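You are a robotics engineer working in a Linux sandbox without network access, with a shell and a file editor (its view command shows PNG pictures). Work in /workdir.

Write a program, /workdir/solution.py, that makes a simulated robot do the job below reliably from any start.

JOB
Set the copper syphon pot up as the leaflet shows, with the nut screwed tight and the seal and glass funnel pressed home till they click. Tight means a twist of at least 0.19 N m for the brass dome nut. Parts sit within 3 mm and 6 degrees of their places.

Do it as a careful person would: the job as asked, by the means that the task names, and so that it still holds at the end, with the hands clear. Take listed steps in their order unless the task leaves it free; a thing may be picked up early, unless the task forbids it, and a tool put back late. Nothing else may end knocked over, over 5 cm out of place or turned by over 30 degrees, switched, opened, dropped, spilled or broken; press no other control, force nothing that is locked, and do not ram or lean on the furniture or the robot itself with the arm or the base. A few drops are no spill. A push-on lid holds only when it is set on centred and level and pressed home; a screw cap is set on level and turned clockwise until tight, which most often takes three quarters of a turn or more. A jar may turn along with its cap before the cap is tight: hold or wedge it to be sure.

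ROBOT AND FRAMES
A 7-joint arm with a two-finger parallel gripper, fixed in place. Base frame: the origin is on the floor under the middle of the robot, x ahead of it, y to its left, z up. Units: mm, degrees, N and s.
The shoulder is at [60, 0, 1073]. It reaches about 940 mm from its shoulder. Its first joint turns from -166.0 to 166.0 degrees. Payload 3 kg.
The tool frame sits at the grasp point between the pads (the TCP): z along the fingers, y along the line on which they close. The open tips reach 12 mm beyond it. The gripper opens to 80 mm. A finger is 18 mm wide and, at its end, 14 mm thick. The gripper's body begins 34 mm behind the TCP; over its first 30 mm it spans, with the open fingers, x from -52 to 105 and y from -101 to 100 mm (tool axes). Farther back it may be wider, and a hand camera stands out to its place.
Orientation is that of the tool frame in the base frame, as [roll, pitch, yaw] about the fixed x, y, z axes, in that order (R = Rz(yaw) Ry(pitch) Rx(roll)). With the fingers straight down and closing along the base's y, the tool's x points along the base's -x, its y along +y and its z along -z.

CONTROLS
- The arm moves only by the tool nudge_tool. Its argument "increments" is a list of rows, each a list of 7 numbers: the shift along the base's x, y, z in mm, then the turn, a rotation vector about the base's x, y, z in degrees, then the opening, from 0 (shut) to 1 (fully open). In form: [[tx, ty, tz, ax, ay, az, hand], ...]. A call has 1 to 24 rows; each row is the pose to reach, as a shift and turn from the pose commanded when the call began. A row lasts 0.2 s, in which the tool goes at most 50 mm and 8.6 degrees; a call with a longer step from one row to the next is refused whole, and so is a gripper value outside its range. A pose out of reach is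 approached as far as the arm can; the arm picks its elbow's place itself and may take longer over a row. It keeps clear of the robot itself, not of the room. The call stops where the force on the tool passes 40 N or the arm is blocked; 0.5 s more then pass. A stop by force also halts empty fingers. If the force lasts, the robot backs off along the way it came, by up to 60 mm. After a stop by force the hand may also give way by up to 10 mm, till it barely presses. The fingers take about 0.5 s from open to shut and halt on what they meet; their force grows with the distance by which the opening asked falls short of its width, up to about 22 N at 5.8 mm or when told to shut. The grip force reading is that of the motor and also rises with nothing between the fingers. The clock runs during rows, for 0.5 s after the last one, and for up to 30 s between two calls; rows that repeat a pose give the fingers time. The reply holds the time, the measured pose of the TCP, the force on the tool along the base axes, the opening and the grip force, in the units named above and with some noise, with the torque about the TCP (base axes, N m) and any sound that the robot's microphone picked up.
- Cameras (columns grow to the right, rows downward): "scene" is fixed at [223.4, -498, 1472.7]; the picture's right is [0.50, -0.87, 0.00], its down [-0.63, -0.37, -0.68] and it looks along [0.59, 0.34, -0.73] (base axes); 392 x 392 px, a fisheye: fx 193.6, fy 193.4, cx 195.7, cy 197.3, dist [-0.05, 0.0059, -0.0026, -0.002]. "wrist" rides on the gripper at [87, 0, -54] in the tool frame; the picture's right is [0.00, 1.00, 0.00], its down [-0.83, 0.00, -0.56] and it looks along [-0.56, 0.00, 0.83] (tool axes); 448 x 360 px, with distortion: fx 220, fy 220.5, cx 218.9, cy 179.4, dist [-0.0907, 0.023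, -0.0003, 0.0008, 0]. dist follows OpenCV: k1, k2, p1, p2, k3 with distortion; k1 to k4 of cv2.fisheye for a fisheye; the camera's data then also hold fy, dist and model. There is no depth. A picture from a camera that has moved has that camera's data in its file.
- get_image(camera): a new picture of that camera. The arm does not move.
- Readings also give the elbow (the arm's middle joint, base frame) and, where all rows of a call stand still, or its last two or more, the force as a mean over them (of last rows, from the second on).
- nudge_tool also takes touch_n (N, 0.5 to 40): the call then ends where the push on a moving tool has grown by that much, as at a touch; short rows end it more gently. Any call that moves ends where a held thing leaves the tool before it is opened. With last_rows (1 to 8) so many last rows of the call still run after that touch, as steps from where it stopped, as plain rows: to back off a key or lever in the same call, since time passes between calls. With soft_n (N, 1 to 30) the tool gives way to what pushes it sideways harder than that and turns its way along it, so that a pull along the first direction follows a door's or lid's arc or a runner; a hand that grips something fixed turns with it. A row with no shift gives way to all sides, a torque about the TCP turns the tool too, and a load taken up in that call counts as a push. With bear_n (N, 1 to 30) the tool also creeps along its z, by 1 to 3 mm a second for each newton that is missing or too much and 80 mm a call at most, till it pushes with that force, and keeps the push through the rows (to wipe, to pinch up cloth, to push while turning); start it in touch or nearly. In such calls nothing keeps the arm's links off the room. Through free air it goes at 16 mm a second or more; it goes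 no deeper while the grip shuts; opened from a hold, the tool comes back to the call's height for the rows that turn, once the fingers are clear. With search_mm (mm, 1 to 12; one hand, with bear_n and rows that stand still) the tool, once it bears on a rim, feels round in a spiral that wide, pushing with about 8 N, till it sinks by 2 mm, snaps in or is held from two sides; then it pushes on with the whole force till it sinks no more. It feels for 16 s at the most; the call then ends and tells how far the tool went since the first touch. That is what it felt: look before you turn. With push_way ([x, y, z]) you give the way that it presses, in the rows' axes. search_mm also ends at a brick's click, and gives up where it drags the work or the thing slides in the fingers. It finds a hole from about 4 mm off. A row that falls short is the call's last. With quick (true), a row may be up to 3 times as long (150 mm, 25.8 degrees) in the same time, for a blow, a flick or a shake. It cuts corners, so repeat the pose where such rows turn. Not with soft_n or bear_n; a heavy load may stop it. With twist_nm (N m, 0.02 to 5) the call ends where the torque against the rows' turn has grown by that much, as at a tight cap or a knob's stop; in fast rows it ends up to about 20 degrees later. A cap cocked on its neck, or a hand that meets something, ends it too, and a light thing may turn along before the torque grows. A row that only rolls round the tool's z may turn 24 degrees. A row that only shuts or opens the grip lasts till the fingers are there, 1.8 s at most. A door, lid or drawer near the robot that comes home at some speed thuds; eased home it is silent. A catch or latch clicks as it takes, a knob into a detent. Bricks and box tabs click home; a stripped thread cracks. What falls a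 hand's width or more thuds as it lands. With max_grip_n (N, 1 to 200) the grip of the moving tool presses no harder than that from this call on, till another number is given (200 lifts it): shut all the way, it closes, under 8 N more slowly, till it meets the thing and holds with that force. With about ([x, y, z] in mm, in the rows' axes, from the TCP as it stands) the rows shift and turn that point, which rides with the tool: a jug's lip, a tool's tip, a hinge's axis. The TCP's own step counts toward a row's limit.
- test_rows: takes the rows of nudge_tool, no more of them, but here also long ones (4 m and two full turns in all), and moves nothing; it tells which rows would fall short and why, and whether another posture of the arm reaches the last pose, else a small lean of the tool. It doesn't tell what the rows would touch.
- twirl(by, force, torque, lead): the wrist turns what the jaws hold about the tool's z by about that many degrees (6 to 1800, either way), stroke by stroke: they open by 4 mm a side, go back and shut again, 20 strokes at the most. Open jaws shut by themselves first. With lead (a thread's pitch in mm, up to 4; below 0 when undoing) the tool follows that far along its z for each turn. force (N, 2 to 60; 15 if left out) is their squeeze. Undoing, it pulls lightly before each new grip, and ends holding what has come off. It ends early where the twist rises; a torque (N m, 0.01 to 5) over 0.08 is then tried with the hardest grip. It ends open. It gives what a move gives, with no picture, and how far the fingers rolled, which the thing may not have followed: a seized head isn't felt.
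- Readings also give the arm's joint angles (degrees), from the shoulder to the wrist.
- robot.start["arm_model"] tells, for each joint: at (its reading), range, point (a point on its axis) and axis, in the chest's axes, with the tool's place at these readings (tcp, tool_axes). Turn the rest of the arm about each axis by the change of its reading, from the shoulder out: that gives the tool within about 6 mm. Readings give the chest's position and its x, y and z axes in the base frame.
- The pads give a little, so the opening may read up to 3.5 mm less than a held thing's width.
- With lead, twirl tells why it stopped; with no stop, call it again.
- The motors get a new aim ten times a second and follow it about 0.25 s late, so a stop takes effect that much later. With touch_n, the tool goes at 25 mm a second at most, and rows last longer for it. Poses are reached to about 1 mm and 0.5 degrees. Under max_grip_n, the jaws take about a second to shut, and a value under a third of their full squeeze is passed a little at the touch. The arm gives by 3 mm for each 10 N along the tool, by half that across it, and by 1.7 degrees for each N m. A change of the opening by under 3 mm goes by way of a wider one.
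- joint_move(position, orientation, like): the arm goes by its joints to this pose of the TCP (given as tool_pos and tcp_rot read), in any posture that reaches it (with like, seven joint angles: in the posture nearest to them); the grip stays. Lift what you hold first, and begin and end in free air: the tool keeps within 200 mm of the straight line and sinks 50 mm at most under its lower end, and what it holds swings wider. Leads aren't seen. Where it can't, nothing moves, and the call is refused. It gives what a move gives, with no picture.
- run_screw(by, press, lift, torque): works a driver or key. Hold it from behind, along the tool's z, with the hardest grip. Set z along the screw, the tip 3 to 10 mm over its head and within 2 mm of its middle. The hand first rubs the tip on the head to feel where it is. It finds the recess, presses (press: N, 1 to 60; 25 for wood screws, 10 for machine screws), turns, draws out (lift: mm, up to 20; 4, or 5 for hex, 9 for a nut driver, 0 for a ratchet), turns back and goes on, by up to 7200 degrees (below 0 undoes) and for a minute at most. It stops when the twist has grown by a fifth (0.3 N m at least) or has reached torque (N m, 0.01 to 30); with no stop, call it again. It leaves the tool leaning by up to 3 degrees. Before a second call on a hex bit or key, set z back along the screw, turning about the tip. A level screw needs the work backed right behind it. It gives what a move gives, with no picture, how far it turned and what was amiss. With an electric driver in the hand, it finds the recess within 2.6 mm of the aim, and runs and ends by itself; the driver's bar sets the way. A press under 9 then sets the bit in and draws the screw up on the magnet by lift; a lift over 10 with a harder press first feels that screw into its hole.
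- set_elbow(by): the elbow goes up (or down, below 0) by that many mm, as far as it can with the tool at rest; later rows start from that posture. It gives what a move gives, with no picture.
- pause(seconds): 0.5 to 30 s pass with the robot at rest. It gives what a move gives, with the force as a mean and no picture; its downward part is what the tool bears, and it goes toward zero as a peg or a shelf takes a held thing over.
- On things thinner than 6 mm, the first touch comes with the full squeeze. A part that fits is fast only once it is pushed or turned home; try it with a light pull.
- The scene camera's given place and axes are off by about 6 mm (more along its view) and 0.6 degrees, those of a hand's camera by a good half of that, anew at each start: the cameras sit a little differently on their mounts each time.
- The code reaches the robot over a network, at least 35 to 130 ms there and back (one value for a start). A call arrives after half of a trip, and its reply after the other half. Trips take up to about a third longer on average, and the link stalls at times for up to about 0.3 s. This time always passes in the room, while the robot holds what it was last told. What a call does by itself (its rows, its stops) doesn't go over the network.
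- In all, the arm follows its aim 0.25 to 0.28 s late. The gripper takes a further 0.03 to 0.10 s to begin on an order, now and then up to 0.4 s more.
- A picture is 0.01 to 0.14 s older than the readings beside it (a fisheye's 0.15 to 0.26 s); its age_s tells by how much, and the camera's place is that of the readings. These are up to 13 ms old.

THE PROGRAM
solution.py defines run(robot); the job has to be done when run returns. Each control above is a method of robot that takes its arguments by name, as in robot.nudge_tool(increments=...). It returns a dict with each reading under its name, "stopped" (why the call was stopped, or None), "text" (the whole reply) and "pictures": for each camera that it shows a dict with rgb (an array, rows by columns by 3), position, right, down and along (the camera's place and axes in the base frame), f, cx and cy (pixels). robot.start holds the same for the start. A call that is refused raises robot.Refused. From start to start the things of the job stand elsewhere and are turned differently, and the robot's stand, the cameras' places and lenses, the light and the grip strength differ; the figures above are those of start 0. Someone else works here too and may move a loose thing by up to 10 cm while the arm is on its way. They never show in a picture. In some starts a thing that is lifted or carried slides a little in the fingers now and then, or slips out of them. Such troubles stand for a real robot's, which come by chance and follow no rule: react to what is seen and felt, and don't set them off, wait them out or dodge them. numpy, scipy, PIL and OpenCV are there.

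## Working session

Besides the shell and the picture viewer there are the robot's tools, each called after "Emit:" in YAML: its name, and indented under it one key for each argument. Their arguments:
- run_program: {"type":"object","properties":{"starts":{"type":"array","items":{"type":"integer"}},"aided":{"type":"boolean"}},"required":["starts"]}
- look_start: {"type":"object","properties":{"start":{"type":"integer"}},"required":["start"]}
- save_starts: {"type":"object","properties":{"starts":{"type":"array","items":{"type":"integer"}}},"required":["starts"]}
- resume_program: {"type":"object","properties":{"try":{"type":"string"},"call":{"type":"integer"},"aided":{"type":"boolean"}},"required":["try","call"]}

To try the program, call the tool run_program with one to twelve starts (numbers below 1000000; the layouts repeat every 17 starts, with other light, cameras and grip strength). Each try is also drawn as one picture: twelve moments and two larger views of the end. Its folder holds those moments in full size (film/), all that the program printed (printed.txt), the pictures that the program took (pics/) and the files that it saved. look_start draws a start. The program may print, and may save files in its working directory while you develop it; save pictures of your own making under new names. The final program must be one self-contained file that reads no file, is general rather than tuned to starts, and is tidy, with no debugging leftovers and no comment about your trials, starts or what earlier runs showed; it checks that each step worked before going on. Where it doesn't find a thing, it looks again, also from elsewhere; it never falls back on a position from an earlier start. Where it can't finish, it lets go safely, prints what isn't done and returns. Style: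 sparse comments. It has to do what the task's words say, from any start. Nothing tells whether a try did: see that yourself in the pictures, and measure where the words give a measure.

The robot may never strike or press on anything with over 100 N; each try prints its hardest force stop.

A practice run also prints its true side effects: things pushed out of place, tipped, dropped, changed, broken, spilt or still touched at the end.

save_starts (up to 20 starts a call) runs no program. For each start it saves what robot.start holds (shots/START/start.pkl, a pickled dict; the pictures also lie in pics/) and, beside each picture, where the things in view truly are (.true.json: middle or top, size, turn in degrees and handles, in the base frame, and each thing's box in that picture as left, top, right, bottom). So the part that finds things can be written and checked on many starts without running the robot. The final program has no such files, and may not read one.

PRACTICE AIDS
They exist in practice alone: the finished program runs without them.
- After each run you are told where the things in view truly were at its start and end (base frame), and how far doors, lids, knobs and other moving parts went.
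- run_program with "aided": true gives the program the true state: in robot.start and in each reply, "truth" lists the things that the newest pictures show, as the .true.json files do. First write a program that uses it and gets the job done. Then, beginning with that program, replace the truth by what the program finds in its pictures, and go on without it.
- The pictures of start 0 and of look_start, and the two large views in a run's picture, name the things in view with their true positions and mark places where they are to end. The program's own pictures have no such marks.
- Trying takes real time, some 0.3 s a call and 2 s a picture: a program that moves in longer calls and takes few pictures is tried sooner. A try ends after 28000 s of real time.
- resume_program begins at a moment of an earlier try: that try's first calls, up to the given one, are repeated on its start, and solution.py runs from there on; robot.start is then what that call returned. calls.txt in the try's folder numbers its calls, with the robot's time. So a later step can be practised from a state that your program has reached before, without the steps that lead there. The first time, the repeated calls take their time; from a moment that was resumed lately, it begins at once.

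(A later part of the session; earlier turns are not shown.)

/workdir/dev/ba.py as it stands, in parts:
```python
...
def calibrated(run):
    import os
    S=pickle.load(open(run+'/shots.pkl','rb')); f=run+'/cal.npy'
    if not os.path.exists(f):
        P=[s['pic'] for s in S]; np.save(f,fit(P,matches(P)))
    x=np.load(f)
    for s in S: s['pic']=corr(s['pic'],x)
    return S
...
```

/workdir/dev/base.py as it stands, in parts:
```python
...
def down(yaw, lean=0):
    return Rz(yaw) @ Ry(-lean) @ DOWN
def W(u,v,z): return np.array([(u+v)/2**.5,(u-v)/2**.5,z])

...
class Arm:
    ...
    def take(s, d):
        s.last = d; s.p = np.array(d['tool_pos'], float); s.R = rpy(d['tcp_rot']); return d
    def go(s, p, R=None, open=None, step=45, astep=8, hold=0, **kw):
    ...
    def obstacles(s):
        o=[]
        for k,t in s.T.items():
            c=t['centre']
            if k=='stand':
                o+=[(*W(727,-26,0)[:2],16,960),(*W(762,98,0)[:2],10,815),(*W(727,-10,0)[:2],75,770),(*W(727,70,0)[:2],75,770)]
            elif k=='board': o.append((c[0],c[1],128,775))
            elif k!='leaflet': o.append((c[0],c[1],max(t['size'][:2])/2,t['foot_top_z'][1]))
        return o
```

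View /workdir/tmp/s.png

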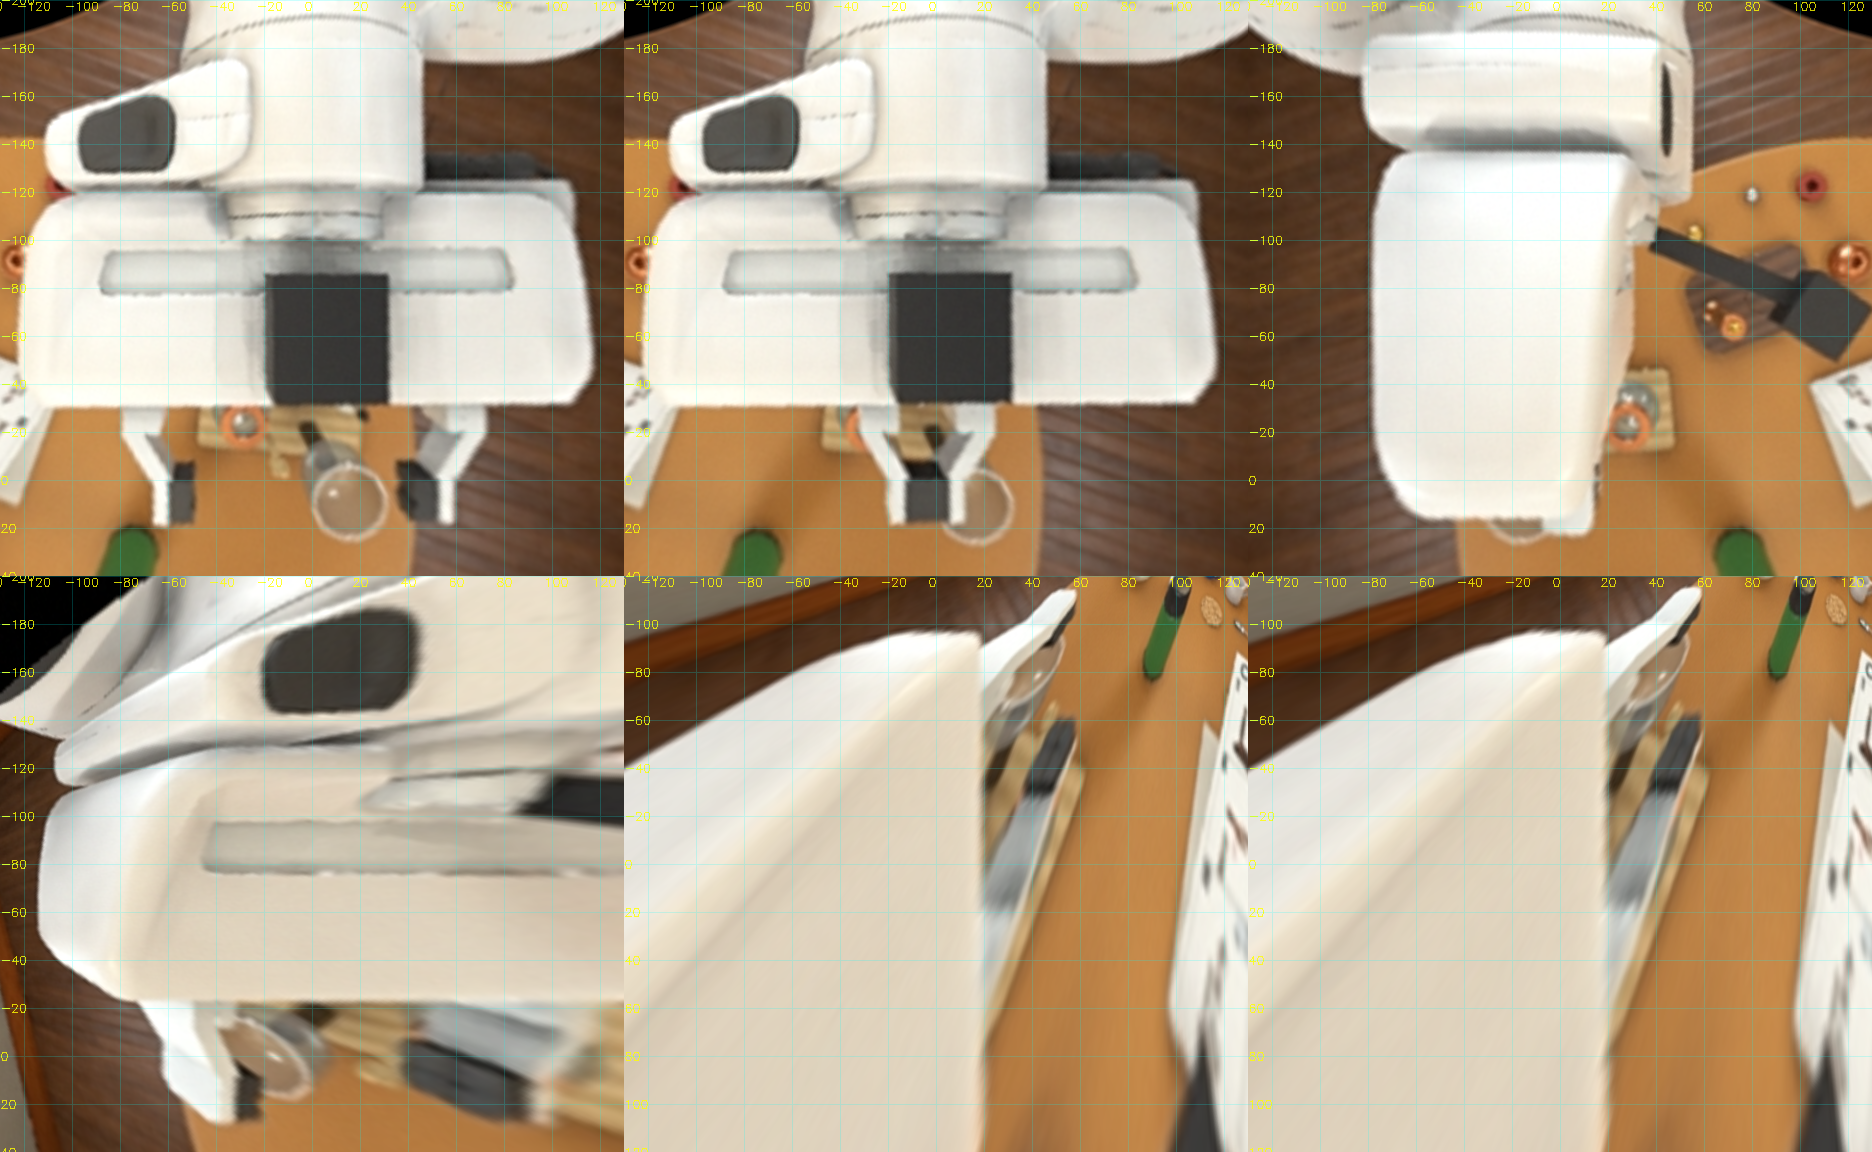

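```bash
cd /workdir && cat > dev/e1.py <<'E'
def run(robot):
    a = Arm(robot)
    a.go([400,400,1050],down(45))
    a.go(W(620,-60,850),down(45),hold=2)
    def N(rows,**k):
        r=robot.nudge_tool(increments=rows,**k); a.take(r); return r
    def show(tag,r,pic=True):
        s=''
        if pic:
            p=robot.get_image(camera='wrist')['pictures']['wrist']; s=(p['position']-a.R@[86.8,0,-54.1]).round(2)
        print(tag,r['time_s'],r['tool_pos'],r['tcp_rot'],r['wrist_force'],r['width'],r['stopped'],s)
    for i in range(3): show('pause',a.take(robot.pause(seconds=0.5)))
    for d in (0,.3,.3,.3,.3,-.3,-.3,-.3,-.3,2,-2,10,-10,40,-40):
        show(d,N([[d,0,0,0,0,0,1]]),abs(d)!=.3)
        if abs(d)>=10: show('pause',a.take(robot.pause(seconds=0.5)),False)
    a.go(W(620,-60,775),down(45),open=0,hold=4)
    r=N([[0,0,-k,0,0,0,0] for k in range(1,21)],touch_n=3); print(r['text'])
    show('pause',a.take(robot.pause(seconds=0.5)),False)
    show('0',N([[0,0,0,0,0,0,0]]*3),False)
    for i in range(3): show('-1',N([[0,0,-1,0,0,0,0]]*3),False)
    show('+10',N([[0,0,10,0,0,0,0]]*3),False)
    r=N([[0,0,-k*3,0,0,0,0] for k in range(1,8)],touch_n=3); show('t',r,False)
    show('+10',N([[0,0,10,0,0,0,0]]*3),False)
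    r=N([[0,0,0,0,0,0,0]]*10,bear_n=5); print(r['text'])
    show('+10',N([[0,0,10,0,0,0,0]]*3),False)
    a.go(W(620,-60,900),open=1)
E
cat dev/base.py dev/e1.py > solution.py
```

```text
(no output)
```

Emit:
run_program:
  starts: [0]

```text
start 0: the program ran to its end; ended at 44 s after 47 calls; force stops 0; side effects: none; picture: runs/009_start0/film.png
truly, at the start (base frame, mm): copper spirit burner middle [637.0, 396.0, 769.0], turned -35.0 degrees; white wick holder middle [415.0, 712.0, 775.0], turned -25.0 degrees; steel snuffer middle [492.0, 338.0, 761.0], turned -68.0 degrees; steel windscreen middle [672.0, 263.0, 777.0], turned -36.0 degrees; copper fork arm middle [318.0, 610.0, 754.0], turned -32.0 degrees; collared glass globe middle [491.0, 700.0, 818.0], turned -25.0 degrees; white cloth filter middle [347.0, 750.0, 803.0], turned -25.0 degrees; copper syphon lid middle [757.0, 378.0, 764.0], turned -56.0 degrees; round handled stirrer middle [470.0, 763.0, 823.0], turned -25.0 degrees; brass dome nut middle [420.0, 578.0, 761.0], turned -54.0 degrees; red rubber seal middle [451.0, 400.0, 760.0], turned -37.0 degrees; small glass funnel middle [415.0, 771.0, 877.0], turned -25.0 degrees; walnut syphon stand middle [535.0, 493.0, 854.0], turned -45.0 degrees; beech drying board middle [442.0, 736.0, 810.0], turned -25.0 degrees
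truly, at the end (base frame, mm): copper spirit burner middle [637.0, 396.0, 769.0], turned -35.0 degrees; steel snuffer middle [492.0, 338.0, 761.0], turned -68.0 degrees; steel windscreen middle [672.0, 263.0, 777.0], turned -36.0 degrees; copper fork arm middle [318.0, 610.0, 754.0], turned -32.0 degrees; collared glass globe middle [491.0, 700.0, 818.0], turned -25.0 degrees; white cloth filter middle [347.0, 750.0, 803.0], turned -25.0 degrees; copper syphon lid middle [757.0, 378.0, 764.0], turned -56.0 degrees; round handled stirrer middle [470.0, 763.0, 823.0], turned -25.0 degrees; brass dome nut middle [420.0, 578.0, 761.0], turned -54.0 degrees; red rubber seal middle [451.0, 400.0, 760.0], turned -37.0 degrees; walnut syphon stand middle [535.0, 493.0, 854.0], turned -45.0 degrees; beech drying board middle [442.0, 736.0, 810.0], turned -25.0 degrees
.6] [-179.9, 0.0, -135.1] [0.0, 0.3, 0.3] 80.1 None 
-10 18.9 [396.8, 480.3, 850.3] [-179.9, 0.0, -135.1] [0.2, 0.1, -0.2] 80.1 None [396.15 480.8  850.2 ]
pause 20.1 [396.8, 480.4, 850.4] [-179.9, 0.0, -135.1] [-0.4, 0.4, -0.2] 80.1 None 
40 20.8 [436.8, 480.1, 850.1] [-180.0, -0.2, -135.0] [-0.6, 0.3, 0.3] 80.1 None [436.64 480.54 850.2 ]
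pause 22.0 [437.0, 479.7, 849.9] [-179.9, 0.0, -135.1] [-0.1, -0.1, -0.4] 80.1 None 
-40 22.7 [396.0, 481.9, 850.3] [-179.8, 0.1, -135.2] [0.8, -0.2, 0.0] 80.1 None [395.09 482.49 850.35]
pause 23.9 [395.2, 481.9, 849.9] [-179.9, 0.0, -135.1] [0.4, 0.1, 0.2] 80.1 None 
time_s: 29.4
tool_pos: [397.2, 479.2, 762.4]
tcp_rot: [-179.9, -0.3, -135.0]
wrist_force: [0.1, -0.4, 0.6]
moment: [-0.03, 0.02, -0.01]
width: 0.1
grip_force: 16.3
joint angles: [62.6, 37.0, -7.1, 116.9, 9.4, 27.0, 3.6]
elbow: [183.8, 222.0, 1275.1]
joints allow a turn about the tool's z of: [140.0, -250.0]
chest position: [-0.1, -0.0, 1072.8]
chest axes: [[1.0, 0.0, 0.0], [0.0, 1.0, 0.0], [0.0, 0.0, 1.0]]
stopped in row 16: the force on the tool changed by as much as was asked; the commanded pose now lies on the row's line, as far along as the tool got
pause 30.5 [397.1, 479.3, 762.4] [-179.9, -0.3, -135.0] [-0.2, 0.9, -1.0] 0.1 None 
0 31.7 [397.1, 479.3, 762.4] [-179.9, -0.3, -135.0] [1.0, -0.5, -0.5] 0.1 None 
-1 32.9 [397.1, 479.3, 762.3] [-179.9, -0.2, -135.0] [-0.4, -1.1, 2.1] 0.1 None 
-1 34.0 [397.1, 479.3, 762.3] [-179.9, -0.2, -135.0] [-0.6, -0.4, 5.1] 0.1 None 
-1 35.2 [397.1, 479.3, 762.3] [-179.9, -0.1, -135.0] [-0.9, -2.6, 6.4] 0.1 None 
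+10 36.4 [397.2, 479.3, 770.0] [-179.9, -0.3, -135.0] [-0.2, 0.9, 0.3] 0.1 None 
t 37.9 [397.7, 479.4, 762.5] [-179.9, -0.3, -135.1] [1.0, -0.4, 1.0] 0.1 stopped in row 5: the force on the tool changed by as much as was asked; the commanded pose now lies on the row's line, as far along as the tool got 
+10 39.1 [397.4, 479.4, 772.8] [-179.9, -0.3, -135.0] [-0.5, 0.2, 0.2] 0.1 None 
time_s: 41.6
tool_pos: [397.5, 479.3, 762.4]
tcp_rot: [-179.9, -0.2, -135.0]
wrist_force: [-0.7, -2.1, 4.5]
mean force: [-0.97, -1.16, 2.71]
moment: [0.02, 0.0, 0.0]
width: 0.1
grip_force: 16.1
joint angles: [62.2, 37.0, -6.8, 116.9, 9.1, 26.8, 3.7]
elbow: [189.3, 222.0, 1273.5]
joints allow a turn about the tool's z of: [140.0, -250.0]
chest position: [-0.2, -0.1, 1072.8]
chest axes: [[1.0, 0.0, 0.0001], [0.0, 1.0, 0.0001], [-0.0001, -0.0001, 1.0]]
+10 42.8 [396.9, 478.7, 770.4] [-179.9, -0.3, -135.0] [-0.3, 0.0, 0.1] 0.1 None
```

```bash
cd /workdir && head -22 runs/009_start0/printed.txt
```

```text
pause 5.0 [396.1, 478.6, 850.9] [-179.9, 0.0, -135.1] [0.0, 0.0, 0.1] 80.1 None [395.75 479.3  850.9 ]
pause 6.1 [396.1, 478.6, 850.8] [-179.9, -0.1, -135.1] [-0.9, -0.2, -0.4] 80.1 None [395.68 479.24 850.75]
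pause 7.3 [396.1, 478.6, 850.9] [-179.9, 0.0, -135.1] [0.3, 0.1, 0.5] 80.1 None [395.75 479.3  850.9 ]
0 8.1 [396.1, 478.6, 850.9] [-179.9, 0.0, -135.1] [0.2, 0.1, 0.7] 80.1 None [395.75 479.3  850.9 ]
0.3 9.0 [396.6, 479.9, 851.1] [-179.9, -0.1, -135.1] [-0.4, -0.3, -0.5] 80.1 None 
0.3 9.8 [396.7, 479.5, 851.2] [-179.9, 0.0, -135.1] [-0.6, 0.1, 0.4] 80.1 None 
0.3 10.6 [397.2, 479.9, 851.0] [-179.9, 0.0, -135.1] [-0.3, -0.4, -0.6] 80.1 None 
0.3 11.3 [397.1, 479.9, 851.0] [-179.9, 0.0, -135.1] [-0.5, 0.4, 0.4] 80.1 None 
-0.3 12.1 [397.1, 479.9, 851.0] [-179.9, 0.0, -135.1] [-0.8, -0.4, -0.7] 80.1 None 
-0.3 12.9 [397.1, 479.9, 851.0] [-179.9, 0.0, -135.1] [0.2, -0.1, -0.3] 80.1 None 
-0.3 13.7 [397.1, 479.9, 851.0] [-179.9, 0.0, -135.1] [-0.3, -0.3, 0.1] 80.1 None 
-0.3 14.5 [395.8, 480.4, 851.0] [-179.9, 0.0, -135.1] [0.9, 0.3, 0.0] 80.1 None 
2 15.2 [397.8, 480.4, 851.2] [-179.9, 0.0, -135.1] [-0.1, 1.0, 0.5] 80.1 None [397.45 480.8  851.4 ]
-2 16.1 [395.9, 480.4, 851.3] [-179.9, 0.0, -135.1] [-0.8, 0.2, 0.4] 80.1 None [395.55 480.9  851.2 ]
10 16.9 [405.7, 479.5, 851.6] [-179.9, -0.1, -135.0] [0.4, 0.8, 0.9] 80.1 None [405.48 480.24 851.45]
pause 18.1 [405.8, 479.4, 851.6] [-179.9, 0.0, -135.1] [0.0, 0.3, 0.3] 80.1 None 
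-10 18.9 [396.8, 480.3, 850.3] [-179.9, 0.0, -135.1] [0.2, 0.1, -0.2] 80.1 None [396.15 480.8  850.2 ]
pause 20.1 [396.8, 480.4, 850.4] [-179.9, 0.0, -135.1] [-0.4, 0.4, -0.2] 80.1 None 
40 20.8 [436.8, 480.1, 850.1] [-180.0, -0.2, -135.0] [-0.6, 0.3, 0.3] 80.1 None [436.64 480.54 850.2 ]
pause 22.0 [437.0, 479.7, 849.9] [-179.9, 0.0, -135.1] [-0.1, -0.1, -0.4] 80.1 None 
-40 22.7 [396.0, 481.9, 850.3] [-179.8, 0.1, -135.2] [0.8, -0.2, 0.0] 80.1 None [395.09 482.49 850.35]
pause 23.9 [395.2, 481.9, 849.9] [-179.9, 0.0, -135.1] [0.4, 0.1, 0.2] 80.1 None 
```

```bash
cd /workdir && mkdir -p src && cat > src/10_geometry.py <<'E'
"""Assembles the copper syphon pot in the order of its leaflet.

Parts are found by matching the edges of their shapes to hand-camera pictures.
Poses are 4 x 4 matrices in the base frame; units are mm, degrees and N.
"""
import itertools

import cv2
import numpy as np
from scipy.optimize import least_squares
from scipy.spatial.transform import Rotation

UP = np.array([0.0, 0.0, 1.0])


# ---------------------------------------------------------------- geometry

def norm(v):
    return np.linalg.norm(v, axis=-1)


def unit(v):
    v = np.asarray(v, float)
    return v / np.maximum(norm(v), 1e-9)[..., None]


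def turn(x=0.0, y=0.0, z=0.0):
    return Rotation.from_rotvec([x, y, z], degrees=True).as_matrix()


def rotvec(R):
    return Rotation.from_matrix(R).as_rotvec(degrees=True)


def pose(p=(0, 0, 0), R=None):
    T = np.eye(4)
    T[:3, 3] = p
    if R is not None:
        T[:3, :3] = R
    return T


def inv(T):
    return pose(-T[:3, :3].T @ T[:3, 3], T[:3, :3].T)


def apply(T, points):
    return np.asarray(points, float) @ T[:3, :3].T + T[:3, 3]


def shifted(T, d):
    return pose(T[:3, 3] + d, T[:3, :3])


def raised(T, height):
    return shifted(T, UP * height)


def blend(A, B, s):
    R = turn(*(s * rotvec(B[:3, :3] @ A[:3, :3].T))) @ A[:3, :3]
    return pose(A[:3, 3] + s * (B[:3, 3] - A[:3, 3]), R)


def apart(A, B):
    return norm(A[:3, 3] - B[:3, 3]), norm(rotvec(A[:3, :3] @ B[:3, :3].T))


def heading(v):
    return np.degrees(np.arctan2(v[1], v[0]))


def wrap(angle, period=360.0):
    return (angle + period / 2) % period - period / 2


def tilt(T):
    return np.degrees(np.arccos(np.clip(T[2, 2], -1, 1)))


def arc(x, y, r, start, end, n):
    a = np.radians(np.linspace(start, end, n))
    return list(zip(x + r * np.cos(a), y + r * np.sin(a)))


def rounded(x, y, r):
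    corners = ((x - r, y - r), (r - x, y - r), (r - x, r - y), (x - r, r - y))
    return [p for k, c in enumerate(corners) for p in arc(*c, r, 90 * k, 90 * k + 90, 6)]


def square(x, y, half):
    return [(x - half, y - half), (x + half, y - half), (x + half, y + half), (x - half, y + half)]


def subdivide(lengths, step):
    """Evenly spaced samples on several stretches: the stretch of each and the fraction along it."""
    count = np.maximum(1, np.round(np.asarray(lengths) / step).astype(int))
    index = np.repeat(np.arange(len(count)), count)
    return index, (np.arange(len(index)) - (np.cumsum(count) - count)[index] + 0.5) / count[index]


class Outline:
    """Closed plane loops, with the material on their left, and their signed distance."""
    RES = 4

    def __init__(self, loops):
        loops = [np.array(loop, float) for loop in loops]
        self.a = np.vstack(loops)
        self.d = np.vstack([np.roll(loop, -1, 0) - loop for loop in loops])
        self.n = unit(self.d[:, ::-1] * [1, -1])
        self.n_before = np.vstack([unit((loop - np.roll(loop, 1, 0))[:, ::-1] * [1, -1]) for loop in loops])
        self.crease = (self.n * self.n_before).sum(1) < 0.8
        self.lo, self.hi = self.a.min(0) - 12, self.a.max(0) + 12
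        solid = np.zeros((np.ceil((self.hi - self.lo) * self.RES).astype(int) + 2)[::-1], np.uint8)
        cv2.fillPoly(solid, [np.round((loop - self.lo) * self.RES * 16).astype(np.int32) for loop in loops], 1, shift=4)
        outside, inside = (cv2.distanceTransform(m, cv2.DIST_L2, 5) for m in (1 - solid, solid))
        self.table = (outside - np.maximum(inside - 1, 0)) / self.RES

    def distance(self, a, b):
        ca, cb = np.clip(a, self.lo[0], self.hi[0]), np.clip(b, self.lo[1], self.hi[1])
        d = self.table[((cb - self.lo[1]) * self.RES + 0.5).astype(int), ((ca - self.lo[0]) * self.RES + 0.5).astype(int)]
        return d + 0.8 * np.hypot(a - ca, b - cb)


class Lathe:
    """A solid of revolution about an upright axis, from its (radius, height) section."""

    def __init__(self, section, at=(0, 0), glass=False):
        self.at, self.glass = np.array([*at, 0.0]), glass
        self.outline = Outline([section])
        mirrored = [(-r, z) for r, z in section[-2:0:-1]] if section[0][0] == 0 else []
        self.section = Outline([list(section) + mirrored])
        r, z = self.outline.a.T
        self.box = self.at + [[-r.max(), -r.max(), z.min()], [r.max(), r.max(), z.max()]]

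    def distance(self, P):
        return self.section.distance(np.hypot(P[:, 0] - self.at[0], P[:, 1] - self.at[1]), P[:, 2])

    def place(self, rz, angle):
        return self.at + np.c_[rz[:, 0] * np.cos(angle), rz[:, 0] * np.sin(angle), rz[:, 1]]

    def skin(self, step):
        o = self.outline
        k, s = subdivide(norm(o.d), step)
        rz = np.vstack([o.a[k] + s[:, None] * o.d[k], o.a])
        k, s = subdivide(2 * np.pi * rz[:, 0], step)
        return self.place(rz[k], 2 * np.pi * s)

    def edges(self, eye, step):
        o, e = self.outline, eye - self.at
        reach, bearing = np.hypot(e[0], e[1]) + 1e-6, np.arctan2(e[1], e[0])
        k, s = subdivide(2 * np.pi * o.a[:, 0], step)
        angle = 2 * np.pi * s
        sight = np.c_[reach * np.cos(angle - bearing), np.full(len(k), e[2])] - o.a[k]
        front, before = (sight * o.n[k]).sum(1) > 0, (sight * o.n_before[k]).sum(1) > 0
        keep = ((front != before) | (o.crease[k] & front)) & (o.a[k, 0] > 0)
        angle = angle[keep]
        points = [self.place(o.a[k[keep]], angle)]
        tangents = [np.c_[-np.sin(angle), np.cos(angle), 0 * angle]]
        k, s = subdivide(norm(o.d), step)
        rz = o.a[k] + s[:, None] * o.d[k]
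        cosine = (rz[:, 0] - o.n[k, 1] * (e[2] - rz[:, 1]) / (o.n[k, 0] + 1e-9)) / reach
        keep = (abs(cosine) < 1) & (o.n[k, 0] > 0)
        for side in (1, -1):
            angle = bearing + side * np.arccos(cosine[keep])
            points.append(self.place(rz[keep], angle))
            tangents.append(self.place(unit(o.d[k[keep]]), angle) - self.at)
        return np.vstack(points), np.vstack(tangents)


class Prism:
    """Plane loops drawn out from one height to another."""
    glass = False

    def __init__(self, loops, low, high, axes=(0, 1, 2)):
        self.outline, self.low, self.high = Outline(loops), low, high
        self.frame = np.eye(3)[list(axes)]
        self.box = np.c_[[self.outline.a.min(0), self.outline.a.max(0)], [low, high]] @ self.frame

    def distance(self, P):
        a, b, c = (P @ self.frame.T).T
        flat, high = self.outline.distance(a, b), np.maximum(self.low - c, c - self.high)
        return np.hypot(np.maximum(flat, 0), np.maximum(high, 0)) + np.minimum(np.maximum(flat, high), 0)

    def skin(self, step):
        o = self.outline
        k, s = subdivide(norm(o.d), step)
        rim = np.vstack([o.a[k] + s[:, None] * o.d[k], o.a])
        grid = np.mgrid[o.lo[0]:o.hi[0]:step, o.lo[1]:o.hi[1]:step].reshape(2, -1).T
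        face = grid[o.distance(*grid.T) < 0]
        levels = np.linspace(self.low, self.high, int((self.high - self.low) / step) + 2)
        layers = [(rim, z) for z in levels] + [(face, self.low), (face, self.high)]
        return np.vstack([np.c_[p, np.full(len(p), z)] for p, z in layers]) @ self.frame

    def edges(self, eye, step):
        o, e = self.outline, self.frame @ eye
        k, s = subdivide(norm(o.d), step)
        rim, along = o.a[k] + s[:, None] * o.d[k], np.c_[unit(o.d[k]), 0 * s]
        facing = ((e[:2] - rim) * o.n[k]).sum(1) > 0
        points, tangents = [], []
        for z, open_face in ((self.low, e[2] < self.low), (self.high, e[2] > self.high)):
            keep = facing | open_face
            points.append(np.c_[rim[keep], np.full(keep.sum(), z)])
            tangents.append(along[keep])
        front, before = ((e[:2] - o.a) * o.n).sum(1) > 0, ((e[:2] - o.a) * o.n_before).sum(1) > 0
        corners = o.a[(front != before) | (o.crease & front)]
        k, s = subdivide(np.full(len(corners), self.high - self.low), step)
        points.append(np.c_[corners[k], self.low + s * (self.high - self.low)])
        tangents.append(np.tile(UP, (len(k), 1)))
        return np.vstack(points) @ self.frame, np.vstack(tangents) @ self.frame


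class Shape:
    """A rigid body made of lathes and prisms, with its origin at the middle of its foot."""

    def __init__(self, *solids):
        self.solids = solids
        corners = np.vstack([s.box for s in solids])
        self.lo, self.hi = corners.min(0), corners.max(0)
        self.middle, self.radius = (self.lo + self.hi) / 2, norm(self.hi - self.lo) / 2
        self.round = all(isinstance(s, Lathe) for s in solids)
        self.skin = np.vstack([s.skin(6) for s in solids])

    def distance(self, P, opaque=False):
        d = np.full(len(P), 1e3)
        for solid in self.solids:
            if not (opaque and solid.glass):
                d = np.minimum(d, solid.distance(P))
        return d

    def hides(self, P, eye, margin):
        """Which points are behind this body, as seen from the eye."""
        way, far = unit(eye - P), norm(eye - P)
        slabs = (np.array([self.lo - 2, self.hi + 2])[:, None] - P) / (way + 1e-9)
        t, end = np.maximum(slabs.min(0).max(1), 1.0), np.minimum(slabs.max(0).min(1), far)
        hidden, live = np.zeros(len(P), bool), np.flatnonzero(t < end)
        while len(live):
            d = self.distance(P[live] + t[live, None] * way[live], opaque=True)
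            hidden[live[d < margin]] = True
            t[live] += np.maximum(d, 1.5)
            live = live[(d >= margin) & (t[live] < end[live])]
        return hidden

    def edges(self, eye, step):
        P, D = (np.vstack(part) for part in zip(*(s.edges(eye, step) for s in self.solids)))
        keep = ~self.hides(P, eye, -0.3)
        return P[keep], D[keep]

E
cat > src/20_parts.py <<'E'

# ---------------------------------------------------------------- the parts

POST, HEARTH, TUBE = (-58, 0), (18, 0), (68, 36)
PLINTH, BOARD_TOP = 19.0, 19.0
FORK_OUTLINE = (arc(0, 0, 14, 40, 320, 15) + arc(76, 0, 33, 195.8, 318, 12) + [(93, -21)]
                + arc(76, 0, 23.5, -63, -297, 20) + [(93, 21)] + arc(76, 0, 33, 42, 164.2, 12))
PADDLE = [(-4.5, 84), (4.5, 84), (11, 104), (11, 132), (8, 138.5), (3, 140), (-3, 140), (-8, 138.5), (-11, 132), (-11, 104)]
POST_SOLID = Lathe([(0, 19), (15, 19), (15, 21), (10, 26), (8.5, 42), (9, 42), (12.5, 75), (13.5, 105), (12.5, 135), (9, 168),
                    (8, 168), (8, 186.5), (13, 186.5), (13, 190), (0, 190)], POST)
CRADLE_SOLID = Lathe([(8, 19), (12, 19), (12, 120), (8, 120)], (-40, 20))

SHAPES = {
    "stand": Shape(
        Prism([rounded(88, 58, 20), arc(*HEARTH, 29, 360, 10, 36)], 3, PLINTH),
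        Lathe([(0, 3), (31, 3), (31, 15), (0, 15)], HEARTH),
        POST_SOLID,
        Prism([square(*POST, 6)], 190, 198.5),
        Lathe([(0, 198), (4, 198), (4, 208), (3, 209), (0, 209)], POST),
        Lathe([(6, 19), (9, 19), (9, 61), (6, 61)], TUBE)),
    "board": Shape(Prism([rounded(115, 56, 8)], 0, BOARD_TOP), CRADLE_SOLID),
    "burner": Shape(Lathe([(0, 0), (28, 0), (28, 20), (24.4, 20), (24.4, 26.5), (22.5, 30), (18, 33), (13, 35), (11, 38),
                           (8.5, 38), (7, 36.5), (7, 18), (0, 18)])),
    "wick holder": Shape(Lathe([(0, 0), (6.5, 0), (6.5, 13), (11, 13), (11, 24), (5.2, 24), (5.2, 33.5), (3.5, 33.5),
                                (3.5, 39), (0, 39)])),
    "snuffer": Shape(Lathe([(0, 0), (10, 0), (10, 18), (9, 20.3), (6.5, 22), (3, 22.8), (0, 23)])),
    "windscreen": Shape(Lathe([(25.8, 0), (28.4, 0), (28.4, 54), (25.8, 54)])),
    "fork arm": Shape(Prism([FORK_OUTLINE, square(0, 0, 6.5)[::-1]], 0, 9)),
    "nut": Shape(Lathe([(0, 0), (12.8, 0), (12.8, 14), (11.8, 16.5), (9, 19.5), (4.5, 21.5), (0, 22)])),
    "globe": Shape(
        Lathe([(0, 0)] + arc(0, 39, 40, -75, 64, 14) + [(17.5, 93), (0, 93)], glass=True),
        Lathe([(16, 93), (22.5, 93), (22.5, 100), (28, 100), (28, 112), (16.5, 112)])),
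    "seal": Shape(Lathe([(7, 0), (14, 0), (15.5, 10), (21, 10), (21, 20), (9.5, 20), (7, 17.5)])),
    "funnel": Shape(
        Lathe([(0, 0), (6.5, 0), (6.5, 98), (0, 98)], glass=True),
        Lathe([(7, 98), (12, 98), (12, 107), (7, 107)]),
        Lathe([(7, 107), (12, 107), (22, 110), (30, 116), (34.5, 124), (36, 134), (36, 210), (33.5, 210), (33.5, 134),
               (32, 125), (28, 118), (21, 112.5), (7, 109)], glass=True)),
    "filter": Shape(Lathe([(0, 0), (3, 0), (3, 14), (19, 14), (19, 17.5), (2.2, 19), (2.2, 80), (6.5, 80), (6.5, 95), (0, 95)])),
    "lid": Shape(Lathe([(0, 0), (32, 0), (32, 5), (37.5, 5), (37.5, 7), (25, 11.5), (10, 14), (5, 14.5), (5, 17), (8, 17),
                        (8, 28), (0, 28)])),
    "stirrer": Shape(Lathe([(0, 0), (5, 0), (5, 85), (0, 85)]), Prism([PADDLE], -2, 2, axes=(0, 2, 1))),
}
ON_BOARD = {"wick holder": (-14, -34, 6), "globe": (60, -12, 12), "funnel": (-40, 20, 22), "filter": (-92, -28, 5),
            "stirrer": (14, 36, 3)}

E
cat > src/30_vision.py <<'E'

# ---------------------------------------------------------------- vision

MOUNT = pose((86.8, 0, -54.1), np.array([[0, 1, 0], [-0.82681, 0, -0.56248], [-0.56248, 0, 0.82681]]).T)
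FINGER = [(0, 12), (0, -6), (6, -8), (12, -20), (0, -26), (0, -36), (26, -36), (26, -23), (14, -4), (14, 12)]


def sample(image, uv):
    flat = uv.reshape(-1, 2).astype(np.float32)
    rows = -(-len(flat) // 4096)
    grid = np.zeros((rows * 4096, 2), np.float32) if rows > 1 else np.zeros((max(1, len(flat)), 2), np.float32)
    grid[:len(flat)] = flat
    values = cv2.remap(image, grid.reshape(max(rows, 1), -1, 2), None, cv2.INTER_LINEAR)
    return values.reshape(len(grid), -1)[:len(flat)].reshape(*uv.shape[:-1], -1 if len(flat) else 3)


class View:
    """One hand-camera picture with its edge fields and the pose it was taken from."""

    def __init__(self, picture, tool, width, correction):
        self.rgb, self.tool, self.width = np.asarray(picture["rgb"]), tool, width
        self.focal = np.array([picture["f"], picture.get("fy", picture["f"])])
        self.centre = np.array([picture["cx"], picture["cy"]])
        self.dist = np.array(picture["dist"], float)
        axes = np.array([picture["right"], picture["down"], picture["along"]]).T
        self.given = pose(picture["position"], Rotation.from_matrix(axes).as_matrix())
        self.image = cv2.GaussianBlur(self.rgb.astype(np.float32), (0, 0), 0.6)
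        gx, gy = (cv2.Scharr(self.image, -1, *d, scale=1 / 32) for d in ((1, 0), (0, 1)))
        tensor = 0
        for weights in ((0.58, 0.58, 0.58), (1.4, -1.4, 0), (0.6, 0.6, -1.2)):
            x, y = gx @ np.float32(weights), gy @ np.float32(weights)
            tensor = tensor + np.dstack([x * x - y * y, 2 * x * y, x * x + y * y])
        self.gx, self.gy = gx, gy
        self.floor = (2.5 + 0.045 * cv2.GaussianBlur(self.image.mean(2), (0, 0), 6)) ** 2
        self.tensor = tensor / self.floor[..., None]
        self.correct(correction)

    def correct(self, correction):
        self.camera = self.given @ correction
        self.eye = self.camera[:3, 3]
        self.free = np.ones(self.rgb.shape[:2], np.uint8)
        for side, k in itertools.product((1, -1), ((0, 1, 2, 8, 9), (2, 3, 7, 8), (3, 4, 5, 6, 7))):
            corners = [(x, side * (self.width / 2 + FINGER[i][0]), FINGER[i][1]) for i in k for x in (-10, 10)]
            cv2.fillConvexPoly(self.free, cv2.convexHull(self.project(apply(self.tool, corners)).round().astype(np.int32)), 0)
        self.free[int(self.project(apply(self.tool, [(20, -50, -36)]))[0, 1]):] = 0
        self.free = cv2.erode(self.free, np.ones((5, 5), np.uint8), borderValue=0)
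        field = self.tensor[..., :2] / (self.tensor[..., 2:] + 1)
        self.field = np.dstack([field, np.ones_like(self.floor)]) * self.free[..., None]

    def project(self, points):
        c = (points - self.eye) @ self.camera[:3, :3]
        depth = np.maximum(c[..., 2], 1e-3)
        x, y = np.clip(c[..., 0] / depth, -3, 3), np.clip(c[..., 1] / depth, -3, 3)
        k1, k2, p1, p2 = self.dist[:4]
        r2 = x * x + y * y
        gain = 1 + r2 * (k1 + r2 * k2)
        u = x * gain + 2 * p1 * x * y + p2 * (r2 + 2 * x * x)
        v = y * gain + 2 * p2 * x * y + p1 * (r2 + 2 * y * y)
        return np.stack([u, v], -1) * self.focal + self.centre

    def rays(self, uv):
        """Unit rays in the camera's own axes."""
        K = np.array([[self.focal[0], 0, self.centre[0]], [0, self.focal[1], self.centre[1]], [0, 0, 1]])
        flat = cv2.undistortPointsIter(np.array(uv, float).reshape(-1, 1, 2), K, self.dist, None, None, (3, 30, 1e-9))
        return unit(np.c_[flat[:, 0], np.ones(len(flat))])

    def sees(self, points):
        return sample(self.field, self.project(points))[..., 2] > 0.99

    def outline(self, shape, T, others=(), spacing=2.5):
        """The body's unhidden edge points, with their normals in the picture."""
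        step = max(0.8, spacing * norm(apply(T, shape.middle) - self.eye) / self.focal[0])
        P, D = shape.edges(apply(inv(T), self.eye), step)
        P, D = apply(T, P), D @ T[:3, :3].T
        for other, place in others:
            back = inv(place)
            keep = ~other.hides(apply(back, P), apply(back, self.eye), 0.3)
            P, D = P[keep], D[keep]
        along = self.project(P + 0.1 * D) - self.project(P)
        keep = norm(along) > 0.025 * self.focal[0] / norm(P - self.eye)
        return P[keep], unit(along[keep])[:, ::-1] * [1, -1]

    def agreement(self, uv, normals, blur=0):
        """Sum of edge agreement and count of free points, over the last but one axis of uv."""
        field = cv2.GaussianBlur(self.field, (0, 0), blur) if blur else self.field
        f, (x, y) = sample(field, uv), np.moveaxis(normals, -1, 0)
        return (f[..., 0] * (x * x - y * y) + f[..., 1] * 2 * x * y).sum(-1), f[..., 2].sum(-1)

    def nearest_edges(self, P, normals, reach):
        """For each point, the offset in pixels to the picture's edge along its normal, and a weight."""
        steps = np.arange(-reach - 0.5, reach + 0.6, 0.5)
        t = sample(self.tensor, self.project(P)[:, None] + steps[:, None] * normals[:, None])
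        x, y = normals.T[:, :, None]
        aligned = t[..., 0] * (x * x - y * y) + t[..., 1] * 2 * x * y
        power = np.sqrt(np.maximum(aligned + t[..., 2], 0) / 2)
        before, here, after = power[:, :-2], power[:, 1:-1], power[:, 2:]
        merit = (np.maximum(aligned, 0) / (t[..., 2] + 1))[:, 1:-1] * ((here >= before) & (here > after))
        best = (merit * (1 + here) ** 0.3 * np.exp(-(steps[1:-1] / reach) ** 2)).argmax(1)
        at = np.arange(len(P)), best
        fine = 0.25 * (after[at] - before[at]) / np.maximum(2 * here[at] - before[at] - after[at], 1e-6)
        return steps[1:-1][best] + np.clip(fine, -0.25, 0.25), merit[at]


def freedom(shift, turns, R=np.eye(3)):
    """Columns are the moves (shift, turn) that a fit may make, each as large as its likely error."""
    spread = np.array([*shift, *turns], float)
    return (np.kron(np.eye(2), R) * spread)[:, spread > 0]


def moved(T, move, pivot):
    R = turn(*move[3:])
    return pose(pivot + move[:3] + R @ (T[:3, 3] - pivot), R @ T[:3, :3])


def slopes(view, P, normals, pivot):
    """How far each edge point moves along its normal for each mm and degree of the body's motion."""
    uv = view.project(P)
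    g = np.stack([((view.project(P + 0.05 * e) - uv) * normals).sum(1) / 0.05 for e in np.eye(3)], 1)
    return np.c_[g, np.radians(np.cross(P - pivot, g))]


def refine(shape, T, views, moves, others=(), pivot=None, prior=None, reaches=(3, 2.5, 2, 1.5, 1.5)):
    """Fits a pose to the edges; returns it, the share of edge points that match, and their number."""
    prior = T if prior is None else prior
    pivot = shape.middle if pivot is None else pivot
    matched = total = 0
    for reach in reaches:
        centre, J, r, w = apply(T, pivot), [], [], []
        for view in views:
            P, normals = view.outline(shape, T, others)
            keep = view.sees(P)
            if keep.sum() > 4:
                offset, weight = view.nearest_edges(P[keep], normals[keep], reach)
                J.append(slopes(view, P[keep], normals[keep], centre) @ moves)
                r.append(offset)
                w.append(weight)
        if not J:
            return T, 0.0, 0
        J, r, w = np.vstack(J), np.concatenate(r), np.concatenate(w)
        gone = np.linalg.pinv(moves) @ np.r_[centre - apply(prior, pivot), rotvec(T[:3, :3] @ prior[:3, :3].T)]
        x = np.zeros(len(gone))
        for scale in (reach, reach / 2, reach / 3, reach / 3):
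            weight = 0.5 * w / (1 + ((r - J @ x) / scale) ** 2)
            x = np.linalg.solve((J.T * weight) @ J + np.eye(len(x)), (J.T * weight) @ r - gone)
        T = moved(T, moves @ x, centre)
        matched, total = (np.minimum(1, 2 * w) * np.exp(-(r - J @ x) ** 2)).sum(), len(r)
    return T, matched / total, total

E
cat > dev/load.py <<'E'
import glob, pickle, sys, time
for _f in sorted(glob.glob('/workdir/src/[1-8]*.py')): exec(compile(open(_f).read(),_f,'exec'))
def old_views(run):
    S=pickle.load(open(run+'/shots.pkl','rb')); x=np.load(run+'/cal.npy')
    C=pose(x[:3],turn(*x[3:]).T)
    return [View(s['pic'],pose(s['p'],s['R']),80,C) for s in S],S[-1]['truth']
def overlay(view,shape,T,others=(),size=420,label=''):
    P,n=view.outline(shape,T,others); k=view.sees(P); uv=view.project(P)
    if k.sum()<3: k[:]=True
    if len(uv)==0: uv=view.project(apply(T,shape.skin)); k=np.ones(len(uv),bool)
    lo,hi=uv[k].min(0),uv[k].max(0); c=(lo+hi)/2; h=max((hi-lo).max()/2+8,20); sc=size/(2*h)
    M=np.array([[-sc,0,size/2+sc*c[0]],[0,-sc,size/2+sc*c[1]]])
    im=cv2.warpAffine(view.rgb,M,(size,size),flags=cv2.INTER_CUBIC)
    for p,ok in zip(uv@M[:,:2].T+M[:,2],k): cv2.circle(im,tuple((np.clip(p,-999,9999)*16).round().astype(int).tolist()),16,(0,255,255) if ok else (255,0,255),-1,cv2.LINE_AA,4)
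    cv2.putText(im,label,(3,14),0,.45,(0,0,0),3);cv2.putText(im,label,(3,14),0,.45,(255,255,0),1)
    return im
def sheet(ims,cols=4,f='/workdir/tmp/s.png'):
    ims=list(ims)
    while len(ims)%cols: ims.append(np.zeros_like(ims[0]))
    cv2.imwrite(f,np.vstack([np.hstack(ims[i:i+cols]) for i in range(0,len(ims),cols)])[...,::-1])
KEY={'holder':'wick holder','arm':'fork arm'}
def true_pose(t):
    n=t['name'].split()[-1]; n=KEY.get(n,n)
    if n not in SHAPES: return n,None
    R=turn(z=t['yaw']); return n,pose(np.array(t['centre'])-R@SHAPES[n].middle,R)
def true_poses(ts):
    d={n:T for n,T in map(true_pose,ts) if T is not None}
    for t in ts:
        n,T=true_pose(t)
        if T is not None and t['tilt']<1: d[n][2,3]=t['foot_top_z'][0]
    return d
E
cat > tmp/a.py <<'E'
exec(open('/workdir/dev/load.py').read())
V,tr=old_views('runs/005_start0'); W=true_poses(tr.values())
use={'windscreen':[2,10],'lid':[5,4],'burner':[5,4],'snuffer':[7,6],'seal':[9,6],'nut':[15,14],'fork arm':[17,16],'stand':[11,13],'board':[18,20],'wick holder':[19],'filter':[19],'globe':[20,21],'funnel':[21],'stirrer':[18]}
ims=[]
for n,ix in use.items():
    t=time.time(); oth=[(SHAPES[k],W[k]) for k in W if k!=n]
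    T,q,c=refine(SHAPES[n],W[n],V,freedom((3,3,1),(0,0,0 if SHAPES[n].round else 3)),oth)
    print(n,(T[:3,3]-W[n][:3,3]).round(2),rotvec(T[:3,:3]@W[n][:3,:3].T).round(2),round(q,2),c,round(time.time()-t,1)); W[n]=T
    ims+=[overlay(V[i],SHAPES[n],T,oth,460,n) for i in ix]
pickle.dump(W,open('tmp/W5.pkl','wb'))
sheet(ims[:12]); sheet(ims[12:],4,'tmp/s2.png')
E
python3 tmp/a.py
```

```text
windscreen [-0.26  0.11  0.54] [0. 0. 0.] 0.63 861 0.7
lid [-0.11  0.73  2.4 ] [0. 0. 0.] 0.57 1195 1.0
burner [-0.07  0.15  1.51] [0. 0. 0.] 0.43 2477 0.9
snuffer [-0.74  0.54  0.63] [0. 0. 0.] 0.67 345 0.3
seal [-0.74  0.28  0.51] [0. 0. 0.] 0.54 1070 0.4
nut [-1.03  0.54  1.66] [0. 0. 0.] 0.59 478 0.4
fork arm [-0.77  1.14  0.27] [ 0.    0.   -0.27] 0.63 1923 0.6
stand [-0.49  0.39 -0.9 ] [ 0.    0.   -0.26] 0.54 7580 2.0
board [-0.    0.47  1.14] [ 0.    0.   -0.52] 0.65 4343 1.6
wick holder [-0.35  0.03  0.46] [0. 0. 0.] 0.59 830 0.6
filter [-0.3   0.94  1.85] [0. 0. 0.] 0.59 1202 0.6
globe [-0.06  0.05  0.03] [0. 0. 0.] 0.55 2557 0.9
funnel [-0.74  1.4   0.85] [0. 0. 0.] 0.35 1698 0.9
stirrer [-0.26  0.26  1.04] [0.  0.  0.9] 0.63 1046 0.7
```

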